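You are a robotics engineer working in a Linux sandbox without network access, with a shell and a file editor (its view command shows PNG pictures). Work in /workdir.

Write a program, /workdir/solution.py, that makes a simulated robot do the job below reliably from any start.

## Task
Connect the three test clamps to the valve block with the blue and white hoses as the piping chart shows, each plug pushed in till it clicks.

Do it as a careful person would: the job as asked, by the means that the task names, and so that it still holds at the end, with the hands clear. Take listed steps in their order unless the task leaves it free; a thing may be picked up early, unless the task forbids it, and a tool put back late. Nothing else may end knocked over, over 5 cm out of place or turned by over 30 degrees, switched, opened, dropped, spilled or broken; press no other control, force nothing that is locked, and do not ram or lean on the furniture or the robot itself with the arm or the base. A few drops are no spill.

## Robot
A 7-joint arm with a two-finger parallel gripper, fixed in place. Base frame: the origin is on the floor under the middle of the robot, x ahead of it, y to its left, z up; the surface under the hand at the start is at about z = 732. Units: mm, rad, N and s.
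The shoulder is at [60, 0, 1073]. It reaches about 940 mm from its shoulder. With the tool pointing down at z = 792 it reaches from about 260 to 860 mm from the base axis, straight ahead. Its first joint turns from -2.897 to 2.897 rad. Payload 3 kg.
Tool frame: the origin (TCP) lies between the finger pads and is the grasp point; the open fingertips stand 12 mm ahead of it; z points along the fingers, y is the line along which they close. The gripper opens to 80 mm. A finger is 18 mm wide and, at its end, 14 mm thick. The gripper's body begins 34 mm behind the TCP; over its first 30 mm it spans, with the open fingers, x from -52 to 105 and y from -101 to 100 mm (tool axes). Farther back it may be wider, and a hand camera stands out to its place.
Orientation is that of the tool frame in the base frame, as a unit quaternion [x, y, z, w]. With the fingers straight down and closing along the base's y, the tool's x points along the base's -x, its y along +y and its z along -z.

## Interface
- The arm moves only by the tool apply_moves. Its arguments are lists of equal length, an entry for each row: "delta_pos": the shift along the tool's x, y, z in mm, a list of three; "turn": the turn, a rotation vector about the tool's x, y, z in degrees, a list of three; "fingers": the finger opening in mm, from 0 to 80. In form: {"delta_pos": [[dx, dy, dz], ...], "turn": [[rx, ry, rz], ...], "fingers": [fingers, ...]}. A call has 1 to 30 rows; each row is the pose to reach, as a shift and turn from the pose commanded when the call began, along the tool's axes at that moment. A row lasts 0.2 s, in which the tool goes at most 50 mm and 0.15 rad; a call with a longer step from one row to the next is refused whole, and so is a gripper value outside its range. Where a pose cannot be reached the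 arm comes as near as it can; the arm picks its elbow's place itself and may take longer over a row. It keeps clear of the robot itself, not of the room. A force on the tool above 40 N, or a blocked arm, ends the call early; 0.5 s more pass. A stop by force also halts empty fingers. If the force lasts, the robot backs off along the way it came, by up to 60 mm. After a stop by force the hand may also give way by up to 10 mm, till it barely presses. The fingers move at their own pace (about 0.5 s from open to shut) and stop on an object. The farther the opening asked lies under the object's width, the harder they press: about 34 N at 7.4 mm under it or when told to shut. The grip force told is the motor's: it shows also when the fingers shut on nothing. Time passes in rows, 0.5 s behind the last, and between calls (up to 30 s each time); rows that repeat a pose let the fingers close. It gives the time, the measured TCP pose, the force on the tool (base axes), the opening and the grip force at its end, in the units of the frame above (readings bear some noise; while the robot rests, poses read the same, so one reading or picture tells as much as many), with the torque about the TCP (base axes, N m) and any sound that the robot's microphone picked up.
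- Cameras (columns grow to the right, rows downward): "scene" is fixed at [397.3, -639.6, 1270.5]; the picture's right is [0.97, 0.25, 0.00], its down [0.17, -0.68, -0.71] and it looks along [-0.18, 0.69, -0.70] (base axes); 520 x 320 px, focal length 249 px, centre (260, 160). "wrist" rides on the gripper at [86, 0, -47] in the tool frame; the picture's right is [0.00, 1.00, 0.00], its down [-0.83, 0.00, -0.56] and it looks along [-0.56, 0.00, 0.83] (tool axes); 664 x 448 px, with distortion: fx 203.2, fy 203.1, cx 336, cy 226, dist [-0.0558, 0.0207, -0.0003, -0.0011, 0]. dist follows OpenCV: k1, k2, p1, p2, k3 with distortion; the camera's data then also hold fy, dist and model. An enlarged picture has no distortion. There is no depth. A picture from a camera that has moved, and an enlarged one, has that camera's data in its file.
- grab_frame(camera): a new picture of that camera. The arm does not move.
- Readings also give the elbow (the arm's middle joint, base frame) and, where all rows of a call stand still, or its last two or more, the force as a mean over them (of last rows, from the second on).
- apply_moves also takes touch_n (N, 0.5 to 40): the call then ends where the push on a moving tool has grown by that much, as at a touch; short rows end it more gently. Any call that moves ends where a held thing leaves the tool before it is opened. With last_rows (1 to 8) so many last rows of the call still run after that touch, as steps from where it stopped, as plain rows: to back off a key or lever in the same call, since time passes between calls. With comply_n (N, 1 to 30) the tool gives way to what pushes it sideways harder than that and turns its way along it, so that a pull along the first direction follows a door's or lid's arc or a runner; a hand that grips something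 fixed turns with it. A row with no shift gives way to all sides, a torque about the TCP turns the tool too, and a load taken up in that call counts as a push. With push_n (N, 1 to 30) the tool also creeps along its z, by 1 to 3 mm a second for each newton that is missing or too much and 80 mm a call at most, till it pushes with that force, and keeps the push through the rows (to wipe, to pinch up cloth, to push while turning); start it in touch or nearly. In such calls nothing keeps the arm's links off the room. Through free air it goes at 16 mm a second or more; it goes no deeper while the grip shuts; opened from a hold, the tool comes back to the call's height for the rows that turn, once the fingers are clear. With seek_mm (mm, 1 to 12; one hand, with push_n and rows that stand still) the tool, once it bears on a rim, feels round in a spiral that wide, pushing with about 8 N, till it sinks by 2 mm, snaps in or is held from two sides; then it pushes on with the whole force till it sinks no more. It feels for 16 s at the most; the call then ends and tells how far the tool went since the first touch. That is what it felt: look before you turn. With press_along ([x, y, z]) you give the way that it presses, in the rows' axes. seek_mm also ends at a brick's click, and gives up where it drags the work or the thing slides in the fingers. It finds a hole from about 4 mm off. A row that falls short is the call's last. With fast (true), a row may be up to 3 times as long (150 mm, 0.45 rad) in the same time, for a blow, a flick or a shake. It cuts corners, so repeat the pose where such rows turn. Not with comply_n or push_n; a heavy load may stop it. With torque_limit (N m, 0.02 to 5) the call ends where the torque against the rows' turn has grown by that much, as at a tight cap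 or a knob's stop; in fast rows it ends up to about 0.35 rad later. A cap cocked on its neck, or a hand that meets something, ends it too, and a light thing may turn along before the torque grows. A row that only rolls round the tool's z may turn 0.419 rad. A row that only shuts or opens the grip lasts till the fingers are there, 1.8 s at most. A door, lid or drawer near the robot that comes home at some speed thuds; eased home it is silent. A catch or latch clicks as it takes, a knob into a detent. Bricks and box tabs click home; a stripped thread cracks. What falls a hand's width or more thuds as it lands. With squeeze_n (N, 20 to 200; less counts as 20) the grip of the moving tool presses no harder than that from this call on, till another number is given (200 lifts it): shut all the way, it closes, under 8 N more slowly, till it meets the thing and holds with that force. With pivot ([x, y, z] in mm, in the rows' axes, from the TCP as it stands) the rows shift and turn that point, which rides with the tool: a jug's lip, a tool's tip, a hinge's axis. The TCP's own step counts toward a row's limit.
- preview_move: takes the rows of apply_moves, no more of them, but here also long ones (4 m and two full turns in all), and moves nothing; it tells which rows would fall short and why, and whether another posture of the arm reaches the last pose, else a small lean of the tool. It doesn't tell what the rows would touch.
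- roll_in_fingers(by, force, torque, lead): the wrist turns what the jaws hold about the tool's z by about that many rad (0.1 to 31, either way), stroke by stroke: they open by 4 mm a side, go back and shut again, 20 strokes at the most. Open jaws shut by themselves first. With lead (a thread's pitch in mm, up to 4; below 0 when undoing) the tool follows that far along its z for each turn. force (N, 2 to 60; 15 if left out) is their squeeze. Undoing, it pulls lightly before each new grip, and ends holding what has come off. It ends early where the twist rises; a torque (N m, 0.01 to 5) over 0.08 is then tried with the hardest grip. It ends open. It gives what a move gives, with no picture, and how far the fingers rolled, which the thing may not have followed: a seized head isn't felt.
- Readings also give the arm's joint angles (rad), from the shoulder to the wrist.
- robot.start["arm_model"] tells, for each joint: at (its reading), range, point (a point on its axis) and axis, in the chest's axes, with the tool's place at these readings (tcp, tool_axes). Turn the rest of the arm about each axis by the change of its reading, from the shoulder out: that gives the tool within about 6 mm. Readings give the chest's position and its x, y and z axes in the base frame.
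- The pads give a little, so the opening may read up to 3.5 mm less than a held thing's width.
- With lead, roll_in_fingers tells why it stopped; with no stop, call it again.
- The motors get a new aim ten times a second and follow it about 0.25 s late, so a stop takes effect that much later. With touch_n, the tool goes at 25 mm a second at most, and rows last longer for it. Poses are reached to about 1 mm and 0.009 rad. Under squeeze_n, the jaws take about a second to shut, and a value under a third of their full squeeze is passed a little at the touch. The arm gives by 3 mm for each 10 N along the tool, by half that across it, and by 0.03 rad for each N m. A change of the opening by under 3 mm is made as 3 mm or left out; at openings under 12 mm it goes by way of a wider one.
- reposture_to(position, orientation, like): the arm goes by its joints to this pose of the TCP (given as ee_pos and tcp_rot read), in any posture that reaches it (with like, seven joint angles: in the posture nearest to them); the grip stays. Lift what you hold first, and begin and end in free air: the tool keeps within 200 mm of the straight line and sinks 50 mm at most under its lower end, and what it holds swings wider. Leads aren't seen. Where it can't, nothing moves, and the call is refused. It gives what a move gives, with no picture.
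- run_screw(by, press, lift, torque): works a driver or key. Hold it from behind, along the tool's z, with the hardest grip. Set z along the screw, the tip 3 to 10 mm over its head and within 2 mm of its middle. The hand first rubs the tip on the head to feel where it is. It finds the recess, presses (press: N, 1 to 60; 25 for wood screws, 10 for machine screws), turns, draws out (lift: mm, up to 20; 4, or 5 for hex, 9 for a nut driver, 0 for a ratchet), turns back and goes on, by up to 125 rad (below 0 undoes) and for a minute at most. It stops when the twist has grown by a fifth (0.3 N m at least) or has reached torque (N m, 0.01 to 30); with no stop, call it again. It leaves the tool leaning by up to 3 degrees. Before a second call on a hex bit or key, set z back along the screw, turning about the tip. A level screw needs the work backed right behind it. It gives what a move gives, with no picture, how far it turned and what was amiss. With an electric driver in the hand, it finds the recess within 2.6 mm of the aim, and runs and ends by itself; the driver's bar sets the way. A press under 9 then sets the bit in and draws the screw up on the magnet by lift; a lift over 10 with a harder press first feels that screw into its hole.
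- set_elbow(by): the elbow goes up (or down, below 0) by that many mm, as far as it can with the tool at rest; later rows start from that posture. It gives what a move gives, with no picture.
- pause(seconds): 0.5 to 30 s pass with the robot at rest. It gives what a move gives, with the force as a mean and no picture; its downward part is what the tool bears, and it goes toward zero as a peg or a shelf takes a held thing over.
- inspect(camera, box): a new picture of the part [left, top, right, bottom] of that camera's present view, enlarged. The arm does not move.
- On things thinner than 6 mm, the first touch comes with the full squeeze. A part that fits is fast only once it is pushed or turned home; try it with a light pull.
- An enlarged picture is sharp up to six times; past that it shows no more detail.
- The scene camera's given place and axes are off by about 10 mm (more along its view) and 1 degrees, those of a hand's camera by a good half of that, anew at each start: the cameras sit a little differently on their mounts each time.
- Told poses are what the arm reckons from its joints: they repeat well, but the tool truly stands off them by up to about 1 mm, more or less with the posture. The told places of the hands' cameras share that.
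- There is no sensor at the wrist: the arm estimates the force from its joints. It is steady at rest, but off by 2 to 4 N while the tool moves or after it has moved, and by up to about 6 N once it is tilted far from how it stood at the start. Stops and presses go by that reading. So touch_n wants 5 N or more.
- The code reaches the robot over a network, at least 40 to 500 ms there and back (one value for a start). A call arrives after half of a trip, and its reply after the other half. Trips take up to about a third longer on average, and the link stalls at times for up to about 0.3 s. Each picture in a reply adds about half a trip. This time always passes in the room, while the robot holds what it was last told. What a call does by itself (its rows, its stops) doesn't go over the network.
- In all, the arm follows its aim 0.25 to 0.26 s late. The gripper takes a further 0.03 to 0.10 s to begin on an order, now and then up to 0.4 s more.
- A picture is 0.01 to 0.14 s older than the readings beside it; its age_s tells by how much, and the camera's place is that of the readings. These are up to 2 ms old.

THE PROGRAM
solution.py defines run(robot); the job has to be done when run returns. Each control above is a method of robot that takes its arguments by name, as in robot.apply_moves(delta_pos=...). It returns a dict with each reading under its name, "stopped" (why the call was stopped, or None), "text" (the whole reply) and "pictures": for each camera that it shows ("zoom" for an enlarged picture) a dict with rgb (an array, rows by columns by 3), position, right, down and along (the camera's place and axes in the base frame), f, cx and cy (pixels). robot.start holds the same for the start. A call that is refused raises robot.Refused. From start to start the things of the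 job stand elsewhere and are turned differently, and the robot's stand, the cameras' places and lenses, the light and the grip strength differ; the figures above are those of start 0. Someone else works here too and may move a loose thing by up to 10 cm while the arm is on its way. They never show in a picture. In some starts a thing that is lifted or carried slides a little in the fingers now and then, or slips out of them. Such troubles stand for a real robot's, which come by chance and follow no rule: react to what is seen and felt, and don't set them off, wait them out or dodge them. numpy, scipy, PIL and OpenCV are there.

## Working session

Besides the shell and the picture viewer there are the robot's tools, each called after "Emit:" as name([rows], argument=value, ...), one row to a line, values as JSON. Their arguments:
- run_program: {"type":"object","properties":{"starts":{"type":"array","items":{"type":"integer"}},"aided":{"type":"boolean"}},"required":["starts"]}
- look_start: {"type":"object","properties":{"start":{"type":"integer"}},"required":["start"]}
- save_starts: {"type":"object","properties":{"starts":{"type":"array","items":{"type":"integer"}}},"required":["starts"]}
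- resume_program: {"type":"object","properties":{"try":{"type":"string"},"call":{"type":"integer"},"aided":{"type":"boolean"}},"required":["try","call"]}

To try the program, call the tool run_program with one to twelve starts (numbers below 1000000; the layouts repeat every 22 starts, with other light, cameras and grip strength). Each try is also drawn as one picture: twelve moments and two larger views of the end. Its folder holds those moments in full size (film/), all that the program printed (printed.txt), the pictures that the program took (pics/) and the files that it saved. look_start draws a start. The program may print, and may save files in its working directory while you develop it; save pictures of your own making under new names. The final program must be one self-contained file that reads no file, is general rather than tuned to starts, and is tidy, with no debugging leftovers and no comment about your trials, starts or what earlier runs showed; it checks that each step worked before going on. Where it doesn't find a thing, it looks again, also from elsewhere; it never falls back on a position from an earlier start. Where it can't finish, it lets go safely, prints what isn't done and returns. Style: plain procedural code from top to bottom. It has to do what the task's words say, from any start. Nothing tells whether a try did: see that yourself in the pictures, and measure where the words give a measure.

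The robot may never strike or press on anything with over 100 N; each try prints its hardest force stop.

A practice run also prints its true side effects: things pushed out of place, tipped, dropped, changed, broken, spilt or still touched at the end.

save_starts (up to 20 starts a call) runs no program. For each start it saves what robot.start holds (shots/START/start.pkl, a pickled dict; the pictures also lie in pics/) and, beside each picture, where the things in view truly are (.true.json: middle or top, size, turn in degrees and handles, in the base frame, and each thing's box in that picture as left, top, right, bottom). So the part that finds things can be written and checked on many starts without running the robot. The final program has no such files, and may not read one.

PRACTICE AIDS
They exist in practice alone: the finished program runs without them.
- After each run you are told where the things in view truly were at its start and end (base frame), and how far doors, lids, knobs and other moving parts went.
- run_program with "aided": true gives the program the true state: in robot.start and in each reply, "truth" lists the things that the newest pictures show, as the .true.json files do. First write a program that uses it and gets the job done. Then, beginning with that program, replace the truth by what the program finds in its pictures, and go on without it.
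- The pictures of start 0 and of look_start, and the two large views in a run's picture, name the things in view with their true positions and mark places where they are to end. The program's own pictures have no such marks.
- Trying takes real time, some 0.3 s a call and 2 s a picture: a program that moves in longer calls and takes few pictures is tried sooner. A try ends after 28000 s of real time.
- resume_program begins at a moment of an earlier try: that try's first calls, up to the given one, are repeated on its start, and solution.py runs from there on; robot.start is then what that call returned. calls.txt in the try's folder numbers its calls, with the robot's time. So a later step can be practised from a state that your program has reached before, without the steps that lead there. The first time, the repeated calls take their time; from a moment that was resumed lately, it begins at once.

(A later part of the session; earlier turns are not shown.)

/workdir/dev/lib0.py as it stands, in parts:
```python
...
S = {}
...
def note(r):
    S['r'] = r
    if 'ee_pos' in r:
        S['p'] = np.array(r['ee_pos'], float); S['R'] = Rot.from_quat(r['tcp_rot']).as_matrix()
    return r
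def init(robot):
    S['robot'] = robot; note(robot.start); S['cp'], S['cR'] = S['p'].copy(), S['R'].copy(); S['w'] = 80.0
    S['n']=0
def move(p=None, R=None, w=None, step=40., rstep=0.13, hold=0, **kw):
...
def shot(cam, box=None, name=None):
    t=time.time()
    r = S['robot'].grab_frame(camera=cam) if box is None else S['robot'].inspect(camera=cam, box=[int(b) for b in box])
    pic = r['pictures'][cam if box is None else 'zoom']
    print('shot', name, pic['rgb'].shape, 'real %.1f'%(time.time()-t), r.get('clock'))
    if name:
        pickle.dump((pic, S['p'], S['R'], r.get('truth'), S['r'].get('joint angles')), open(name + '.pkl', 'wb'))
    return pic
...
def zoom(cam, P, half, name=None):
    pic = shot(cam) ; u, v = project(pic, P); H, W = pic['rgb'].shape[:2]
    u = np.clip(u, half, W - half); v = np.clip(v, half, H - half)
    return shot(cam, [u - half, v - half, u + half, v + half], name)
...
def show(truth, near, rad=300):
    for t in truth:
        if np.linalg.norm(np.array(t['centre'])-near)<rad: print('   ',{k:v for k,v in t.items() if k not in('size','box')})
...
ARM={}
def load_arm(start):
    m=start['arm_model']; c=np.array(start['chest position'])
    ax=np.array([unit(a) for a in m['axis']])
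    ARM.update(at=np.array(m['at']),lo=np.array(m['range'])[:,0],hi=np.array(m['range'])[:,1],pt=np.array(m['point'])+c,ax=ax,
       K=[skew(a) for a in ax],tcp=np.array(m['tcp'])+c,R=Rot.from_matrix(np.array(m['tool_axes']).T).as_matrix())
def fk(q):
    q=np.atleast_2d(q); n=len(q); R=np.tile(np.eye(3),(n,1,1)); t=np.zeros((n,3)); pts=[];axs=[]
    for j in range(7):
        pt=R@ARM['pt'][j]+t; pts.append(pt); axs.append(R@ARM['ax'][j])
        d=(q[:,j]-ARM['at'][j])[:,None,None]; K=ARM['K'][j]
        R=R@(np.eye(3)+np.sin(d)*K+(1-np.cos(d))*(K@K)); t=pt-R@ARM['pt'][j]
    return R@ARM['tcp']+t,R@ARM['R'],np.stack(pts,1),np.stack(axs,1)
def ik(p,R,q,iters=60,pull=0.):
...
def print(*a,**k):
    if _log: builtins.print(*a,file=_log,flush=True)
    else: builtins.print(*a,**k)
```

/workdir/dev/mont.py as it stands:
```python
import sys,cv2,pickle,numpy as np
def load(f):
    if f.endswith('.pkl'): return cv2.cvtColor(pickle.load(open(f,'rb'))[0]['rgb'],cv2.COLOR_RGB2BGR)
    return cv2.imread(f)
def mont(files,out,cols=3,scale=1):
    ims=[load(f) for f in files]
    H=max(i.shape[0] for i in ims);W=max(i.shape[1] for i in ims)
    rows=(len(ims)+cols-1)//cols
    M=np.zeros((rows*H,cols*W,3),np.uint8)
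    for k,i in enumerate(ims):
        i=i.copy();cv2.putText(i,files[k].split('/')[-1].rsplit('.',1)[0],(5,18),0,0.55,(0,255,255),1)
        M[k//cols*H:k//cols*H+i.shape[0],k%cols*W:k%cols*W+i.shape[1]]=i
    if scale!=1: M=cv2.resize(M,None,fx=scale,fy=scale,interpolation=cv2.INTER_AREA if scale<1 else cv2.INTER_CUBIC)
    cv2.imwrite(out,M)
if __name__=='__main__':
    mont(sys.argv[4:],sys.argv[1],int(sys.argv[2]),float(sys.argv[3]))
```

View /workdir/v/a.png

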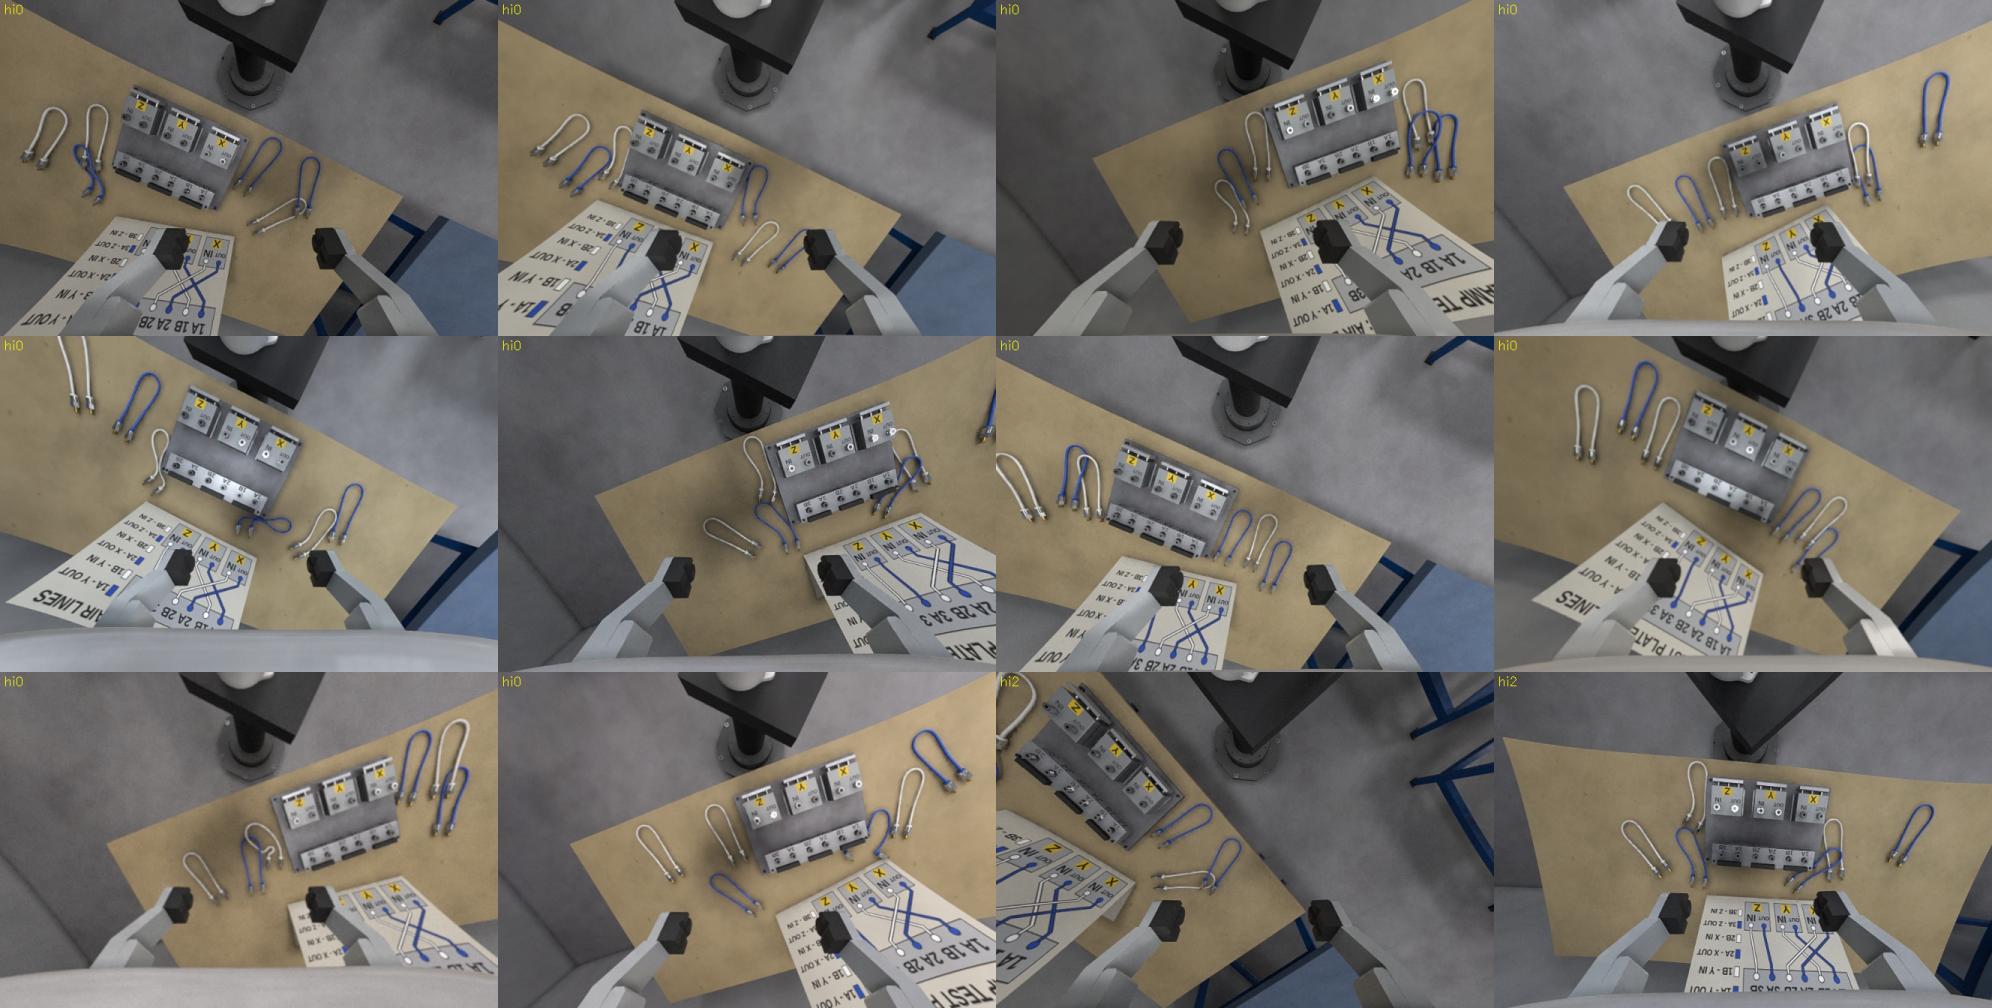

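```bash
cd /workdir; cat > dev/t1.py <<'E'
import sys,re,pickle
sys.path.insert(0,'dev')
from lib0 import *
load_arm(pickle.load(open('shots/0/start.pkl','rb')))
for run in ('004','005','006'):
    qs=[ARM['at']]+[np.array(eval(m)) for m in re.findall(r"move.* q (\[[^\]]*\])",open(f'runs/{run}_start0/printed.txt').read())]
    for a,b in zip(qs,qs[1:]):
        p0,R0,_,_=fk(a);p1,R1,_,_=fk(b);rv=Rot.from_matrix(R0[0].T@R1[0]).as_rotvec()
        q=a[None]
        for s in np.linspace(0,1,40)[1:]:
            q,e=ik(p0+(p1-p0)*s,R0[0]@Rot.from_rotvec(rv*s).as_matrix(),q,iters=3)
        if np.abs(b-a).max()>.1: print(b,q[0]-b)
E
python3 dev/t1.py
```

```text
[0.04 0.47 0.01 1.69 0.02 1.57 0.04] [-0.  0.  0.  0. -0. -0.  0.]
[ 0.06 -0.01  0.01  2.59  0.01  0.56  0.07] [ 0.  0. -0. -0. -0. -0.  0.]
[ 0.32  0.38  0.14  2.2  -0.09  0.57  0.53] [ 0. -0. -0.  0.  0. -0. -0.]
[-0.38  0.22 -0.21  2.29  0.07  0.64 -0.65] [-0. -0.  0.  0. -0. -0.  0.]
[-0.19  0.23 -0.4   2.28  0.15  0.65  0.87] [ 0.  0. -0. -0.  0.  0. -0.]
[-0.5   0.51 -0.28  1.59  0.66  1.68  0.64] [-0. -0.  0.  0. -0. -0.  0.]
[ 0.04  0.41 -0.    1.86  0.01  1.33  0.02] [-0. -0.  0.  0. -0. -0.  0.]
[0.04 0.05 0.   2.47 0.   0.64 0.04] [ 0.  0. -0. -0.  0.  0. -0.]
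[-0.33  0.52 -0.1   1.92  0.81  1.48  0.15] [-0. -0.  0.  0. -0. -0.  0.]
[ 0.4   0.59  0.04  1.76 -0.62  1.56  0.  ] [ 0. -0. -0.  0.  0. -0. -0.]
[ 0.14  0.06  0.12  2.36 -0.42  0.84 -1.01] [ 0.01 -0.   -0.01  0.    0.   -0.   -0.  ]
[ 0.11 -0.15  0.01  2.7  -0.51  0.38 -2.05] [ 0.  0. -0. -0. -0.  0.  0.]
[ 0.25  0.29  0.24  2.32 -1.83  0.52 -0.81] [ 0.01 -0.   -0.01 -0.    0.   -0.    0.  ]
[ 0.28  0.58  0.23  2.21 -2.08  0.63 -0.56] [-0.  0.  0.  0. -0.  0. -0.]
[ 0.25  0.16  0.24  2.36 -1.68  0.48 -0.97] [-0.  0.  0.  0. -0.  0. -0.]
[ 0.02  0.33  0.38  1.87  0.3   1.64 -2.62] [-0.  0.  0.  0. -0. -0.  0.]
[-0.19 -0.26  0.18  2.63  1.09  0.96 -2.14] [-0.01 -0.    0.01 -0.    0.    0.   -0.  ]
[-0.57 -0.21  0.76  2.49  2.6  -0.05 -2.37] [-0.01 -0.    0.02  0.   -0.03  0.    0.04]
[-0.26  0.08 -0.04  2.49 -0.99  0.76  0.69] [ 0.01  0.   -0.01  0.    0.   -0.   -0.  ]
[ 1.21  0.69 -1.41  2.57  0.13  0.46  1.49] [-1.36 -0.61  1.25 -0.08 -1.11  0.29  0.49]
[-0.3   0.8  -0.27  1.62  1.72  0.37  1.32] [ 0.01  0.   -0.02  0.    0.01  0.01  0.  ]
[-0.35  1.12 -0.26  1.26  1.68  0.37  1.42] [ 0.01  0.   -0.01  0.    0.01  0.    0.  ]
[-0.32  0.77 -0.3   1.61  1.62  0.41  1.41] [-0.01 -0.    0.01 -0.   -0.01 -0.01 -0.  ]
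[-0.19  0.07 -0.28  2.31  1.6   0.23  1.35] [ 0.01  0.   -0.01  0.    0.    0.    0.  ]
[ 0.68  1.38 -1.64  1.75  0.64  1.94  1.91] [ 0.01 -0.09  0.05  0.01 -0.06 -0.05  0.06]
[ 0.53  1.72 -1.86  1.65  1.    2.4   2.07] [ 0.01 -0.1   0.03  0.01 -0.02 -0.03 -0.1 ]
```

```bash
cd /workdir; cat >> dev/lib0.py <<'E'
def ori(psi,pitch,roll=0.):
    return Rot.from_euler('ZXY',[psi,180+roll,pitch],degrees=True).as_matrix()
def path(way,step=35.,rstep=7.):
    out=[]
    way=[np.array(w,float) for w in way]
    for a,b in zip(way,way[1:]):
        d=b-a; n=max(1,int(np.ceil(max(np.linalg.norm(d[:3])/step,np.linalg.norm(d[3:])/rstep))))
        out+=[a+d*k/n for k in range(1,n+1)]
    return [(w[:3],ori(*w[3:])) for w in out]
def sim(poses,q):
    q=np.array(q)[None];out=[]
    for p,R in poses:
        q,e=ik(p,R,q,iters=4);out.append(np.r_[q[0],e])
    return np.array(out)
def follow(poses,w=None,hold=0,**kw):
    if w is not None: S['w']=w
    poses=poses+[poses[-1]]*hold
    for i in range(0, len(poses), 30):
        ch = poses[i:i + 30]; p0, R0 = S['cp'], S['cR']
        t=time.time()
        r = note(S['robot'].apply_moves(delta_pos=[(R0.T @ (a - p0)).tolist() for a, b in ch],
            turn=[Rot.from_matrix(R0.T @ b).as_rotvec(degrees=True).tolist() for a, b in ch], fingers=[S['w']] * len(ch), **kw))
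        S['cp'], S['cR'] = ch[-1]
        print('follow', len(ch), 'real %.1f'%(time.time()-t), 'clk', r['clock'], 'err', S['p'] - S['cp'], Rot.from_matrix(S['R'] @ S['cR'].T).as_rotvec(degrees=True), 'F', r['force'], 'w', r['gripper_width'], 'q', r['joint angles'], r['stopped'])
        if r['stopped']:
            S['cp'], S['cR'] = S['p'].copy(), S['R'].copy(); break
    return r
def truth(near,rad=350):
    r=S['robot'].grab_frame(camera='scene'); show([t for t in r['truth'] if 'plug' in t['name']],near,rad); return r['truth']
def brief(r):
    print('  |'.join(l for l in r['text'].split('\n') if not l.startswith(('chest','elbow','joint','tcp_rot'))))
E
cat > dev/t2.py <<'E'
import sys,re,pickle
sys.path.insert(0,'dev')
from lib0 import *
load_arm(pickle.load(open('shots/0/start.pkl','rb')))
print(ori(180,0),ori(0,45))
way=[[481,16,1002,180,0,0],[600,-350,950,300,0,0],[744,-425.5,800,350,45,0],[744,-425.5,736,350,45,0],[700,-400,860,350,45,0],[600,-300,900,300,0,0],[489,-180,880,220,-45,0],[489,-141,800,180,-45,0]]
q=ARM['at']
for a,b in zip(way,way[1:]):
    o=sim(path([a,b]),q);print(b,o[-1],np.abs(np.diff(o[:,:7],axis=0)).max(),o[:,7].max());q=o[-1,:7]
E
python3 dev/t2.py
cat > dev/e5.py <<'E'
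def run(robot):
    init(robot); load_arm(robot.start)
    follow(path([[481,16,1002,180,0,0],[600,-350,950,300,0,0],[744,-425.5,800,350,45,0]]),w=34)
    follow(path([[744,-425.5,800,350,45,0],[744,-425.5,736,350,45,0]],step=15),hold=1)
    move(w=0,hold=4)
    shot('wrist',[276,240,396,400],'g0')
    follow(path([[744,-425.5,736,350,45,0],[700,-400,860,350,45,0],[600,-300,900,300,0,0]]))
    zoom('scene',S['p']-[0,0,40],130,'s0')
    follow(path([[600,-300,900,300,0,0],[489,-180,880,220,-45,0],[489,-141,850,180,-45,0]]),hold=2)
    zoom('scene',S['p']-[0,40,40],110,'s1')
    shot('wrist',name='w1');shot('wrist',[276,240,396,400],'g1')
    truth(S['p'])
E
cat dev/lib0.py dev/e5.py > solution.py
```

```text
[[-1.  0.  0.]
 [ 0.  1.  0.]
 [ 0.  0. -1.]] [[ 0.71  0.    0.71]
 [ 0.   -1.   -0.  ]
 [ 0.71  0.   -0.71]]
[600, -350, 950, 300, 0, 0] [-0.32  0.43 -0.28  1.82  0.15  0.91 -2.76  0.  ] 0.16253618659383218 4.688933775431653e-08
[744, -425.5, 800, 350, 45, 0] [-1.03  1.16  0.56  1.47 -0.34 -0.05 -3.55  0.06] 0.2455056573662378 0.056060992336422207
[744, -425.5, 736, 350, 45, 0] [-1.02  1.34  0.56  1.33 -0.44 -0.07 -3.55  0.01] 0.08869128512848312 0.014913710908757528
[700, -400, 860, 350, 45, 0] [-1.14  0.92  0.58  1.78 -0.43 -0.11 -3.44  0.  ] 0.11845440548328345 8.67455547526525e-07
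[600, -300, 900, 300, 0, 0] [-0.51  0.42  0.    1.96 -0.    0.76 -2.6   0.  ] 0.1327930824036272 1.119560075959111e-06
[489, -180, 880, 220, -45, 0] [-0.69  0.13  0.13  2.53  1.36  0.74 -2.44  0.  ] 0.16517340210064524 3.830942044512744e-08
[489, -141, 800, 180, -45, 0] [-0.53  0.31  0.17  2.53  2.66  0.49 -3.01  0.  ] 0.2374461608000078 2.2992128154995213e-07
```

Emit:
run_program(starts=[0], aided=true)

```text
start 0: the program ran to its end; ended at 20 s after 13 calls; force stops 0; side effects: white line b is still touched; picture: runs/008_start0/film.png
truly, at the start (base frame, mm): blue test hose middle [443.0, 248.0, 724.0]; blue hose plug middle [557.0, 248.0, 728.0], turned 170.0 degrees; blue hose plug middle [549.0, 207.0, 728.0], turned 170.0 degrees; blue test hose middle [443.0, 411.0, 725.0]; blue hose plug middle [542.0, 467.0, 728.0], turned -162.0 degrees; blue hose plug middle [554.0, 429.0, 729.0], turned -62.0 degrees; blue test hose middle [706.0, -250.0, 729.0]; blue hose plug middle [807.0, -201.0, 728.0], turned 162.0 degrees; blue hose plug middle [793.0, -241.0, 728.0], turned 156.0 degrees; white test hose middle [575.0, 394.0, 724.0]; white hose plug middle [677.0, 344.0, 728.0], turned 144.0 degrees; white hose plug middle [652.0, 310.0, 728.0], turned 144.0 degrees; white test hose middle [579.0, -260.0, 724.0]; white hose plug middle [688.0, -227.0, 728.0], turned -172.0 degrees; white hose plug middle [692.0, -268.0, 728.0], turned -176.0 degrees; white test hose middle [641.0, -385.0, 724.0]
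truly, at the end (base frame, mm): blue hose plug middle [557.0, 248.0, 728.0], turned 170.0 degrees; blue hose plug middle [549.0, 207.0, 728.0], turned 170.0 degrees; blue test hose middle [705.0, -250.0, 729.0]; blue hose plug middle [807.0, -201.0, 728.0], turned 162.0 degrees; blue hose plug middle [793.0, -241.0, 728.0], turned 155.0 degrees; white test hose middle [575.0, 394.0, 724.0]; white hose plug middle [677.0, 344.0, 728.0], turned 144.0 degrees; white hose plug middle [652.0, 310.0, 728.0], turned 144.0 degrees; white test hose middle [579.0, -260.0, 724.0]; white hose plug middle [688.0, -227.0, 728.0], turned -177.0 degrees; white hose plug middle [692.0, -268.0, 728.0], turned 118.0 degrees; white test hose middle [606.0, -187.0, 829.0]; white hose plug middle [689.0, -312.0, 731.0], turned 26.0 degrees; white hose plug middle [497.0, -141.0, 847.0], turned -180.0 degrees
```

```bash
cd /workdir; cut -c1-250 runs/008_start0/log.txt | grep -v "^shot"; cat runs/008_start0/calls.txt | tail -3; python3 dev/mont.py v/a.png 3 1 runs/008_start0/{g0,w1,g1,s0,s1}.pkl
```

```text
follow 28 real 4.0 clk 6.3 err [-0.9 -0.3  0.3] [-0.11  0.32  0.14] F [-2.3, 2.6, -2.8] w 34.0 q [-1.025, 1.155, 0.552, 1.475, -0.276, -0.044, -3.634] None
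follow 6 real 2.1 clk 8.2 err [0.2 0.2 0.7] [0.02 0.01 0.07] F [-1.8, 0.3, -3.3] w 34.0 q [-1.058, 1.37, 0.586, 1.293, -0.712, -0.035, -3.339] None
move 5 real 1.7 clk 10.0 err [0.1 0.  0.2] [ 0.06  0.   -0.04] F [-2.0, 0.9, -3.4] w 17.2 q [-1.058, 1.372, 0.586, 1.292, -0.712, -0.035, -3.341] None []
follow 14 real 6.7 clk 13.7 err [0.  0.3 0.6] [ 0.06  0.1  -0.26] F [0.3, 0.0, -0.2] w 17.2 q [-0.805, 0.442, 0.314, 1.951, -0.19, 0.778, -2.473] None
follow 22 real 11.5 clk 19.1 err [-0.4  0.  -0.4] [0.02 0.23 0.26] F [-2.4, 2.2, -2.7] w 17.2 q [-0.867, 0.182, 0.524, 2.555, 2.601, 0.356, -2.948] None
    {'name': 'blue hose plug', 'centre': [807.0, -201.0, 728.0], 'yaw': 162.0, 'tilt': 90, 'foot_top_z': [720.0, 736.0]}
    {'name': 'blue hose plug', 'centre': [793.0, -241.0, 728.0], 'yaw': 155.0, 'tilt': 90, 'foot_top_z': [720.0, 736.0]}
    {'name': 'white hose plug', 'centre': [688.0, -227.0, 728.0], 'yaw': -177.0, 'tilt': 90, 'foot_top_z': [720.0, 736.0]}
    {'name': 'white hose plug', 'centre': [692.0, -268.0, 728.0], 'yaw': 118.0, 'tilt': 90, 'foot_top_z': [720.0, 736.0]}
    {'name': 'white hose plug', 'centre': [689.0, -312.0, 731.0], 'yaw': 26.0, 'tilt': 70, 'foot_top_z': [712.0, 750.0]}
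    {'name': 'white hose plug', 'centre': [497.0, -141.0, 847.0], 'yaw': -180.0, 'tilt': 1, 'foot_top_z': [825.0, 870.0]}
11 19.7 s grab_frame
12 19.9 s inspect
13 20.1 s grab_frame
```

View /workdir/v/a.png

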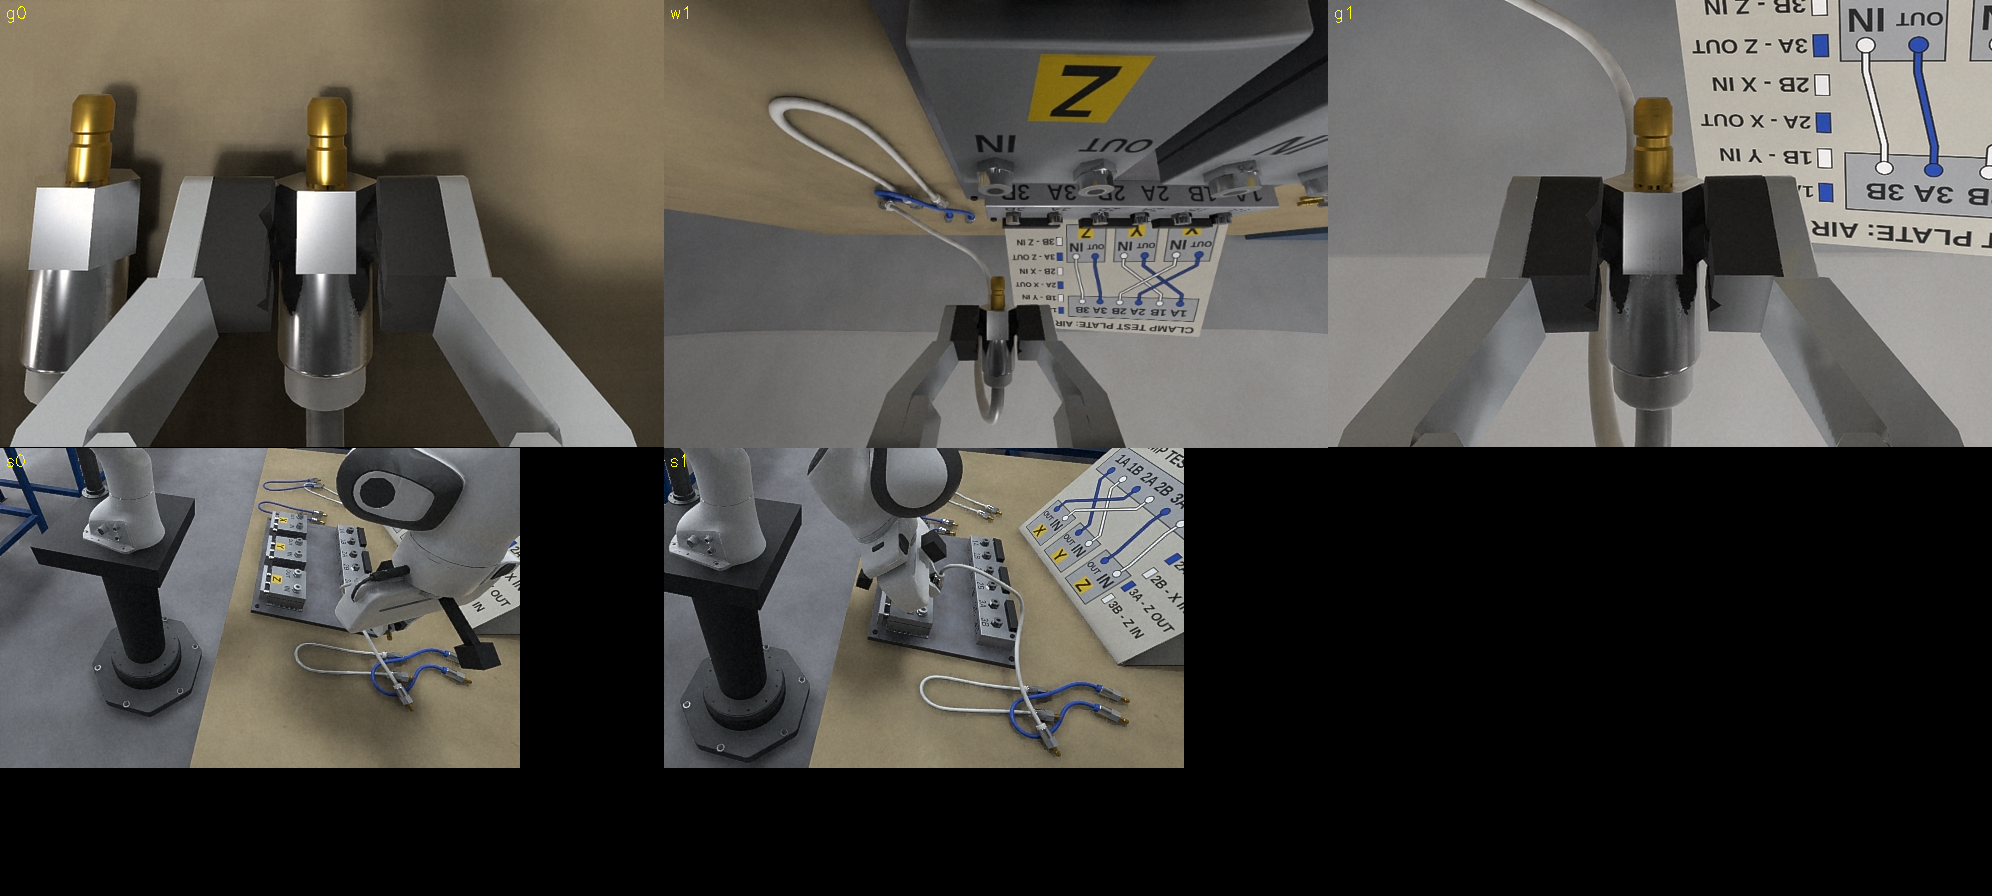

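```bash
cd /workdir; cat > dev/e6.py <<'E'
def run(robot):
    init(robot); load_arm(robot.start) if 'arm_model' in robot.start else None
    S['w']=0
    print(robot.start.keys())
    R=ori(180,-45)
    move([480.8,-141.1,818],R,step=10,hold=2)
    shot('wrist',[276,220,396,380],'i0')
    for z in np.arange(810,786,-2):
        r=move([480.8,-141.1,z],R,hold=2); brief(r)
        if r['force'][2]>28 or 'click' in r['text']: break
    shot('wrist',[276,220,396,380],'i1')
    truth(S['p'],60)
    r=move(S['cp']+[0,0,6],R,hold=2); brief(r)
    r=move(S['cp']+[0,0,3],R,hold=2); brief(r)
    truth(S['p'],60)
    r=move(S['cp']+[0,0,-6],R,hold=2); brief(r)
    move(w=34,hold=2)
    shot('wrist',[276,220,396,380],'i2')
    move(S['cp']-R[:,2]*60,hold=2)
    shot('wrist',name='i3')
    zoom('scene',[560,-200,800],90,'s1')
    truth(S['p'])
E
cat dev/lib0.py dev/e6.py > solution.py
```

```text
(no output)
```

Emit:
resume_program(try="runs/008_start0", call=8, aided=true)

```text
start 0: the program ran to its end; ended at 45 s after 27 calls; force stops 0; side effects: none; picture: runs/009_start0/film.png
truly, at the start (base frame, mm): blue test hose middle [443.0, 248.0, 724.0]; blue hose plug middle [557.0, 248.0, 728.0], turned 170.0 degrees; blue hose plug middle [549.0, 207.0, 728.0], turned 170.0 degrees; blue test hose middle [443.0, 411.0, 725.0]; blue hose plug middle [542.0, 467.0, 728.0], turned -162.0 degrees; blue hose plug middle [554.0, 429.0, 729.0], turned -62.0 degrees; blue test hose middle [706.0, -250.0, 729.0]; blue hose plug middle [807.0, -201.0, 728.0], turned 162.0 degrees; blue hose plug middle [793.0, -241.0, 728.0], turned 156.0 degrees; white test hose middle [575.0, 394.0, 724.0]; white hose plug middle [677.0, 344.0, 728.0], turned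 144.0 degrees; white hose plug middle [652.0, 310.0, 728.0], turned 144.0 degrees; white test hose middle [579.0, -260.0, 724.0]; white hose plug middle [688.0, -227.0, 728.0], turned -172.0 degrees; white hose plug middle [692.0, -268.0, 728.0], turned -176.0 degrees; white test hose middle [641.0, -385.0, 724.0]
truly, at the end (base frame, mm): blue test hose middle [443.0, 248.0, 724.0]; blue hose plug middle [557.0, 248.0, 728.0], turned 170.0 degrees; blue hose plug middle [549.0, 207.0, 728.0], turned 170.0 degrees; blue test hose middle [443.0, 411.0, 725.0]; blue hose plug middle [542.0, 467.0, 728.0], turned -162.0 degrees; blue hose plug middle [554.0, 429.0, 729.0], turned -62.0 degrees; blue test hose middle [705.0, -250.0, 729.0]; blue hose plug middle [807.0, -201.0, 728.0], turned 162.0 degrees; blue hose plug middle [793.0, -241.0, 728.0], turned 155.0 degrees; white test hose middle [575.0, 394.0, 724.0]; white hose plug middle [677.0, 344.0, 728.0], turned 144.0 degrees; white hose plug middle [652.0, 310.0, 728.0], turned 144.0 degrees; white test hose middle [579.0, -260.0, 724.0]; white hose plug middle [688.0, -227.0, 728.0], turned -177.0 degrees; white hose plug middle [692.0, -268.0, 728.0], turned 118.0 degrees; white test hose middle [603.0, -180.0, 805.0]
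```

```bash
cd /workdir; cut -c1-330 runs/009_start0/log.txt | grep -v "^shot\|^move" | sed 's/|ft_torque[^|]*//; s/|force[^|]*//'; python3 dev/mont.py v/a.png 3 1 runs/009_start0/{i0,i1,i2,i3,s1}.pkl
```

```text
dict_keys(['stopped', 'text', 'clock', 'ee_pos', 'tcp_rot', 'force', 'mean force', 'ft_torque', 'gripper_width', 'grip_force', 'joint angles', 'elbow', "joints allow a turn about the tool's z of", 'chest position', 'chest axes', 'truth', 'pictures', 'arm_model'])
clock: 22.4  |ee_pos: [481.1, -141.5, 810.4]  |mean force: [-2.2, 0.19, -1.91]  |gripper_width: 17.2  |grip_force: 33.7
clock: 23.6  |ee_pos: [480.6, -141.8, 808.5]  |mean force: [-3.8, -0.59, -0.38]  |gripper_width: 17.2  |grip_force: 34.4
clock: 24.9  |ee_pos: [480.6, -142.1, 807.8]  |mean force: [-5.56, -0.75, 1.83]  |gripper_width: 17.2  |grip_force: 33.8
clock: 26.1  |ee_pos: [480.7, -142.1, 805.9]  |mean force: [-4.81, -2.62, 2.29]  |gripper_width: 17.2  |grip_force: 33.6
clock: 27.4  |ee_pos: [480.8, -142.1, 805.0]  |mean force: [-5.17, -1.81, 5.71]  |gripper_width: 17.2  |grip_force: 34.4
clock: 28.6  |ee_pos: [481.1, -142.1, 802.5]  |mean force: [-4.83, -1.81, 3.33]  |gripper_width: 17.2  |grip_force: 34.0
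clock: 29.8  |ee_pos: [481.0, -142.1, 802.5]  |mean force: [-5.52, -1.01, 9.94]  |gripper_width: 17.2  |grip_force: 34.4
clock: 31.1  |ee_pos: [481.1, -142.2, 802.0]  |mean force: [-5.99, -0.58, 14.5]  |gripper_width: 17.2  |grip_force: 33.9
clock: 32.3  |ee_pos: [481.1, -142.3, 801.2]  |mean force: [-5.48, 0.28, 17.25]  |gripper_width: 17.2  |grip_force: 34.0
clock: 33.5  |ee_pos: [481.3, -142.0, 799.7]  |mean force: [-4.97, 0.32, 17.99]  |gripper_width: 17.2  |grip_force: 33.6
clock: 34.8  |ee_pos: [481.3, -142.1, 797.1]  |mean force: [-4.35, -0.45, 17.98]  |gripper_width: 17.2  |grip_force: 33.7
clock: 36.0  |ee_pos: [481.7, -142.0, 795.3]  |mean force: [-5.38, -0.57, 19.96]  |gripper_width: 17.2  |grip_force: 34.3
clock: 37.7  |ee_pos: [481.7, -142.1, 795.4]  |mean force: [-3.23, -2.82, 1.57]  |gripper_width: 17.2  |grip_force: 34.5
clock: 38.9  |ee_pos: [481.5, -142.1, 796.3]  |mean force: [-2.18, -3.14, -4.1]  |gripper_width: 17.2  |grip_force: 33.8
clock: 40.4  |ee_pos: [481.0, -142.2, 795.6]  |mean force: [-3.87, -0.49, 11.45]  |gripper_width: 17.2  |grip_force: 33.9
    {'name': 'white hose plug', 'centre': [688.0, -227.0, 728.0], 'yaw': -177.0, 'tilt': 90, 'foot_top_z': [720.0, 736.0]}
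    {'name': 'white hose plug', 'centre': [692.0, -268.0, 728.0], 'yaw': 118.0, 'tilt': 90, 'foot_top_z': [720.0, 736.0]}
```

View /workdir/v/a.png

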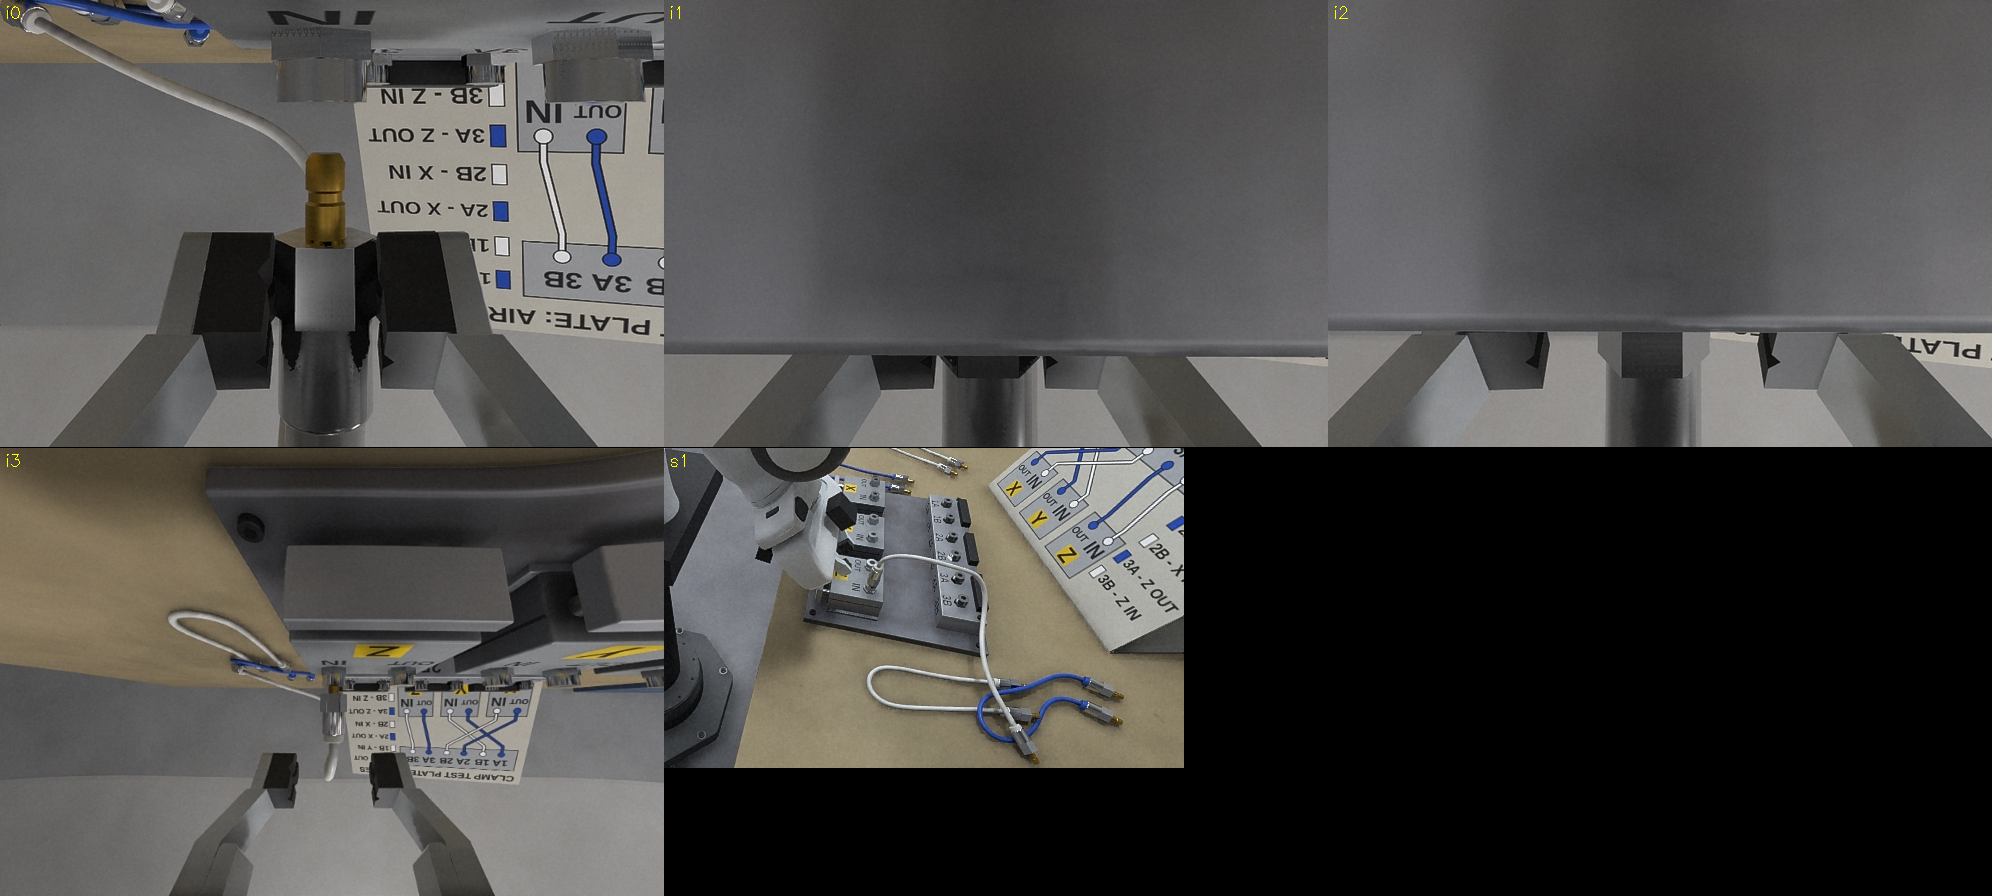

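```bash
cd /workdir; tail -12 runs/009_start0/calls.txt; python3 - <<'E'
import sys,pickle
sys.path.insert(0,'dev')
from lib0 import *
for f in ('i2','i3'):
    pic,p,R,tr,q=pickle.load(open(f'runs/009_start0/{f}.pkl','rb'))
    show(tr or [],np.array([489,-141,800]),60)
E
cat > dev/e7.py <<'E'
def run(robot):
    init(robot); load_arm(robot.start)
    S['w']=34
    R=ori(180,-45)
    # lowest finger corner: 12*cos+9*sin=14.85 below, 2.1 ahead of the TCP
    move([487,-141.5,842],R,step=10,hold=1)
    move(w=8,hold=3)
    shot('wrist',[276,220,396,380],'i0')
    for z in np.arange(839,810,-2):
        r=move([487,-141.5,z],R,hold=2); brief(r)
        if r['force'][2]>33 or 'click' in r['text']: break
    shot('wrist',[276,220,396,380],'i1')
    move([487,-141.5,840],R,hold=1)
    move(w=34,hold=2)
    move(S['cp']-R[:,2]*40,hold=2)
    shot('wrist',[276,220,396,380],'i2')
    r=robot.grab_frame(camera='wrist'); show(r['truth'],S['p'],100)
E
cat dev/lib0.py dev/e7.py > solution.py
```

```text
24 36.4 s grab_frame
25 37.7 s apply_moves
26 38.9 s apply_moves
27 39.0 s grab_frame
28 40.4 s apply_moves
29 42.2 s apply_moves
30 42.4 s inspect
31 43.9 s apply_moves
32 44.0 s grab_frame
33 44.2 s grab_frame
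34 44.5 s inspect
35 44.7 s grab_frame
    {'name': 'white hose plug', 'centre': [489.0, -142.0, 799.0], 'yaw': -179.0, 'tilt': 2, 'foot_top_z': [777.0, 822.0]}
```

Emit:
resume_program(try="runs/009_start0", call=30, aided=true)

```text
start 0: the program ran to its end; ended at 59 s after 16 calls; force stops 0; side effects: none; picture: runs/010_start0/film.png
truly, at the start (base frame, mm): blue test hose middle [443.0, 248.0, 724.0]; blue hose plug middle [557.0, 248.0, 728.0], turned 170.0 degrees; blue hose plug middle [549.0, 207.0, 728.0], turned 170.0 degrees; blue test hose middle [443.0, 411.0, 725.0]; blue hose plug middle [542.0, 467.0, 728.0], turned -162.0 degrees; blue hose plug middle [554.0, 429.0, 729.0], turned -62.0 degrees; blue test hose middle [706.0, -250.0, 729.0]; blue hose plug middle [807.0, -201.0, 728.0], turned 162.0 degrees; blue hose plug middle [793.0, -241.0, 728.0], turned 156.0 degrees; white test hose middle [575.0, 394.0, 724.0]; white hose plug middle [677.0, 344.0, 728.0], turned 144.0 degrees; white hose plug middle [652.0, 310.0, 728.0], turned 144.0 degrees; white test hose middle [579.0, -260.0, 724.0]; white hose plug middle [688.0, -227.0, 728.0], turned -172.0 degrees; white hose plug middle [692.0, -268.0, 728.0], turned -176.0 degrees; white test hose middle [641.0, -385.0, 724.0]
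truly, at the end (base frame, mm): blue test hose middle [443.0, 248.0, 724.0]; blue hose plug middle [557.0, 248.0, 728.0], turned 170.0 degrees; blue hose plug middle [549.0, 207.0, 728.0], turned 170.0 degrees; blue test hose middle [443.0, 411.0, 725.0]; blue hose plug middle [542.0, 467.0, 728.0], turned -162.0 degrees; blue hose plug middle [554.0, 429.0, 729.0], turned -62.0 degrees; blue test hose middle [705.0, -250.0, 729.0]; blue hose plug middle [807.0, -201.0, 728.0], turned 162.0 degrees; blue hose plug middle [793.0, -241.0, 728.0], turned 155.0 degrees; white test hose middle [575.0, 394.0, 724.0]; white hose plug middle [677.0, 344.0, 728.0], turned 144.0 degrees; white hose plug middle [652.0, 310.0, 728.0], turned 144.0 degrees; white test hose middle [579.0, -260.0, 724.0]; white hose plug middle [688.0, -227.0, 728.0], turned -177.0 degrees; white hose plug middle [692.0, -268.0, 728.0], turned 118.0 degrees; white test hose middle [603.0, -180.0, 804.0]
```

```bash
cd /workdir; cut -c1-330 runs/010_start0/log.txt | grep -v "^shot\|^move" | sed 's/|ft_torque[^|]*//; s/|force[^|]*//'; python3 dev/mont.py v/a.png 3 1 runs/010_start0/{i0,i1,i2}.pkl
```

```text
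clock: 47.4  |ee_pos: [488.2, -140.9, 836.5]  |mean force: [-0.73, 0.86, 2.73]  |gripper_width: 8.4  |grip_force: 0.5
clock: 48.6  |ee_pos: [488.3, -141.8, 836.5]  |mean force: [-0.66, 1.17, 8.36]  |gripper_width: 8.0  |grip_force: 0.1
clock: 49.9  |ee_pos: [488.8, -141.7, 836.3]  |mean force: [-0.83, 0.78, 11.17]  |gripper_width: 8.4  |grip_force: 0.0
clock: 51.1  |ee_pos: [489.2, -141.7, 835.8]  |mean force: [-1.11, 1.15, 16.76]  |gripper_width: 8.0  |grip_force: 0.1
clock: 52.3  |ee_pos: [489.5, -141.5, 835.6]  |mean force: [-1.79, 0.49, 22.77]  |gripper_width: 8.4  |grip_force: 0.6
clock: 53.5  |ee_pos: [489.5, -141.8, 835.4]  |mean force: [-2.21, 1.56, 28.8]  |gripper_width: 8.0  |grip_force: 0.1
clock: 54.8  |ee_pos: [489.5, -141.8, 835.3]  |mean force: [-3.27, 1.46, 34.48]  |gripper_width: 8.0  |grip_force: 0.0
```

View /workdir/v/a.png

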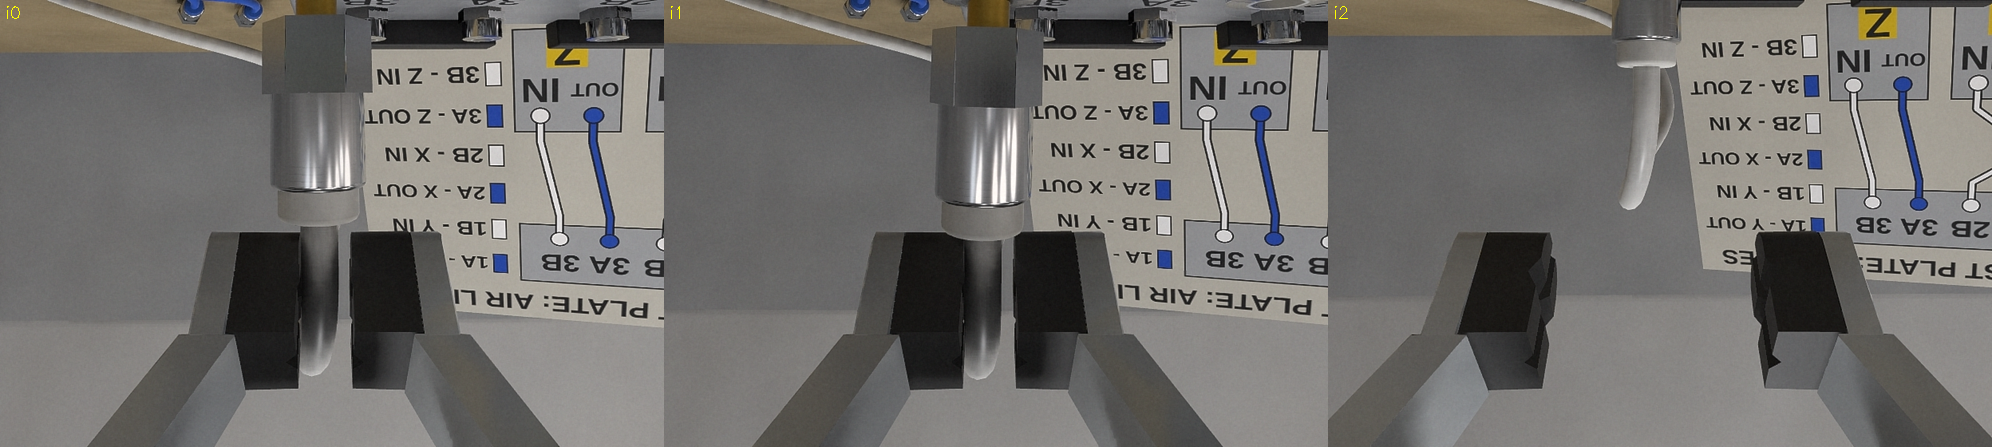

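```bash
cd /workdir; cat > dev/e8.py <<'E'
def run(robot):
    init(robot); load_arm(robot.start)
    S['w']=34
    R=ori(180,-45)
    move([470,-141.5,822],R,step=10,hold=1)
    shot('wrist',[296,200,376,300],'i0')
    move([482,-141.8,803],R,step=10,hold=1)
    r=move(w=0,hold=3); brief(r)
    for z in np.arange(805,826,2):
        r=move([482,-141.8,z],R,hold=2); brief(r)
    shot('wrist',[296,200,376,330],'i1')
    r=robot.grab_frame(camera='wrist'); show(r['truth'],S['p'],100)
    move([482,-141.8,850],R,hold=2)
    shot('wrist',[296,150,376,230],'i2')
E
cat dev/lib0.py dev/e8.py > solution.py
```

```text
(no output)
```

Emit:
resume_program(try="runs/009_start0", call=30, aided=true)

```text
start 0: the program ran to its end; ended at 63 s after 19 calls; force stops 0; side effects: white line b is still touched; picture: runs/011_start0/film.png
truly, at the start (base frame, mm): blue test hose middle [443.0, 248.0, 724.0]; blue hose plug middle [557.0, 248.0, 728.0], turned 170.0 degrees; blue hose plug middle [549.0, 207.0, 728.0], turned 170.0 degrees; blue test hose middle [443.0, 411.0, 725.0]; blue hose plug middle [542.0, 467.0, 728.0], turned -162.0 degrees; blue hose plug middle [554.0, 429.0, 729.0], turned -62.0 degrees; blue test hose middle [706.0, -250.0, 729.0]; blue hose plug middle [807.0, -201.0, 728.0], turned 162.0 degrees; blue hose plug middle [793.0, -241.0, 728.0], turned 156.0 degrees; white test hose middle [575.0, 394.0, 724.0]; white hose plug middle [677.0, 344.0, 728.0], turned 144.0 degrees; white hose plug middle [652.0, 310.0, 728.0], turned 144.0 degrees; white test hose middle [579.0, -260.0, 724.0]; white hose plug middle [688.0, -227.0, 728.0], turned -172.0 degrees; white hose plug middle [692.0, -268.0, 728.0], turned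 -176.0 degrees; white test hose middle [641.0, -385.0, 724.0]
truly, at the end (base frame, mm): blue hose plug middle [557.0, 248.0, 728.0], turned 170.0 degrees; blue hose plug middle [549.0, 207.0, 728.0], turned 170.0 degrees; blue test hose middle [705.0, -250.0, 729.0]; blue hose plug middle [807.0, -201.0, 728.0], turned 162.0 degrees; blue hose plug middle [793.0, -241.0, 728.0], turned 155.0 degrees; white test hose middle [575.0, 394.0, 724.0]; white hose plug middle [677.0, 344.0, 728.0], turned 144.0 degrees; white hose plug middle [652.0, 310.0, 728.0], turned 144.0 degrees; white test hose middle [579.0, -260.0, 724.0]; white hose plug middle [688.0, -227.0, 728.0], turned -177.0 degrees; white hose plug middle [692.0, -268.0, 728.0], turned 118.0 degrees; white test hose middle [601.0, -185.0, 826.0]; white hose plug middle [689.0, -312.0, 731.0], turned 26.0 degrees; white hose plug middle [489.0, -141.0, 846.0], turned -177.0 degrees
```

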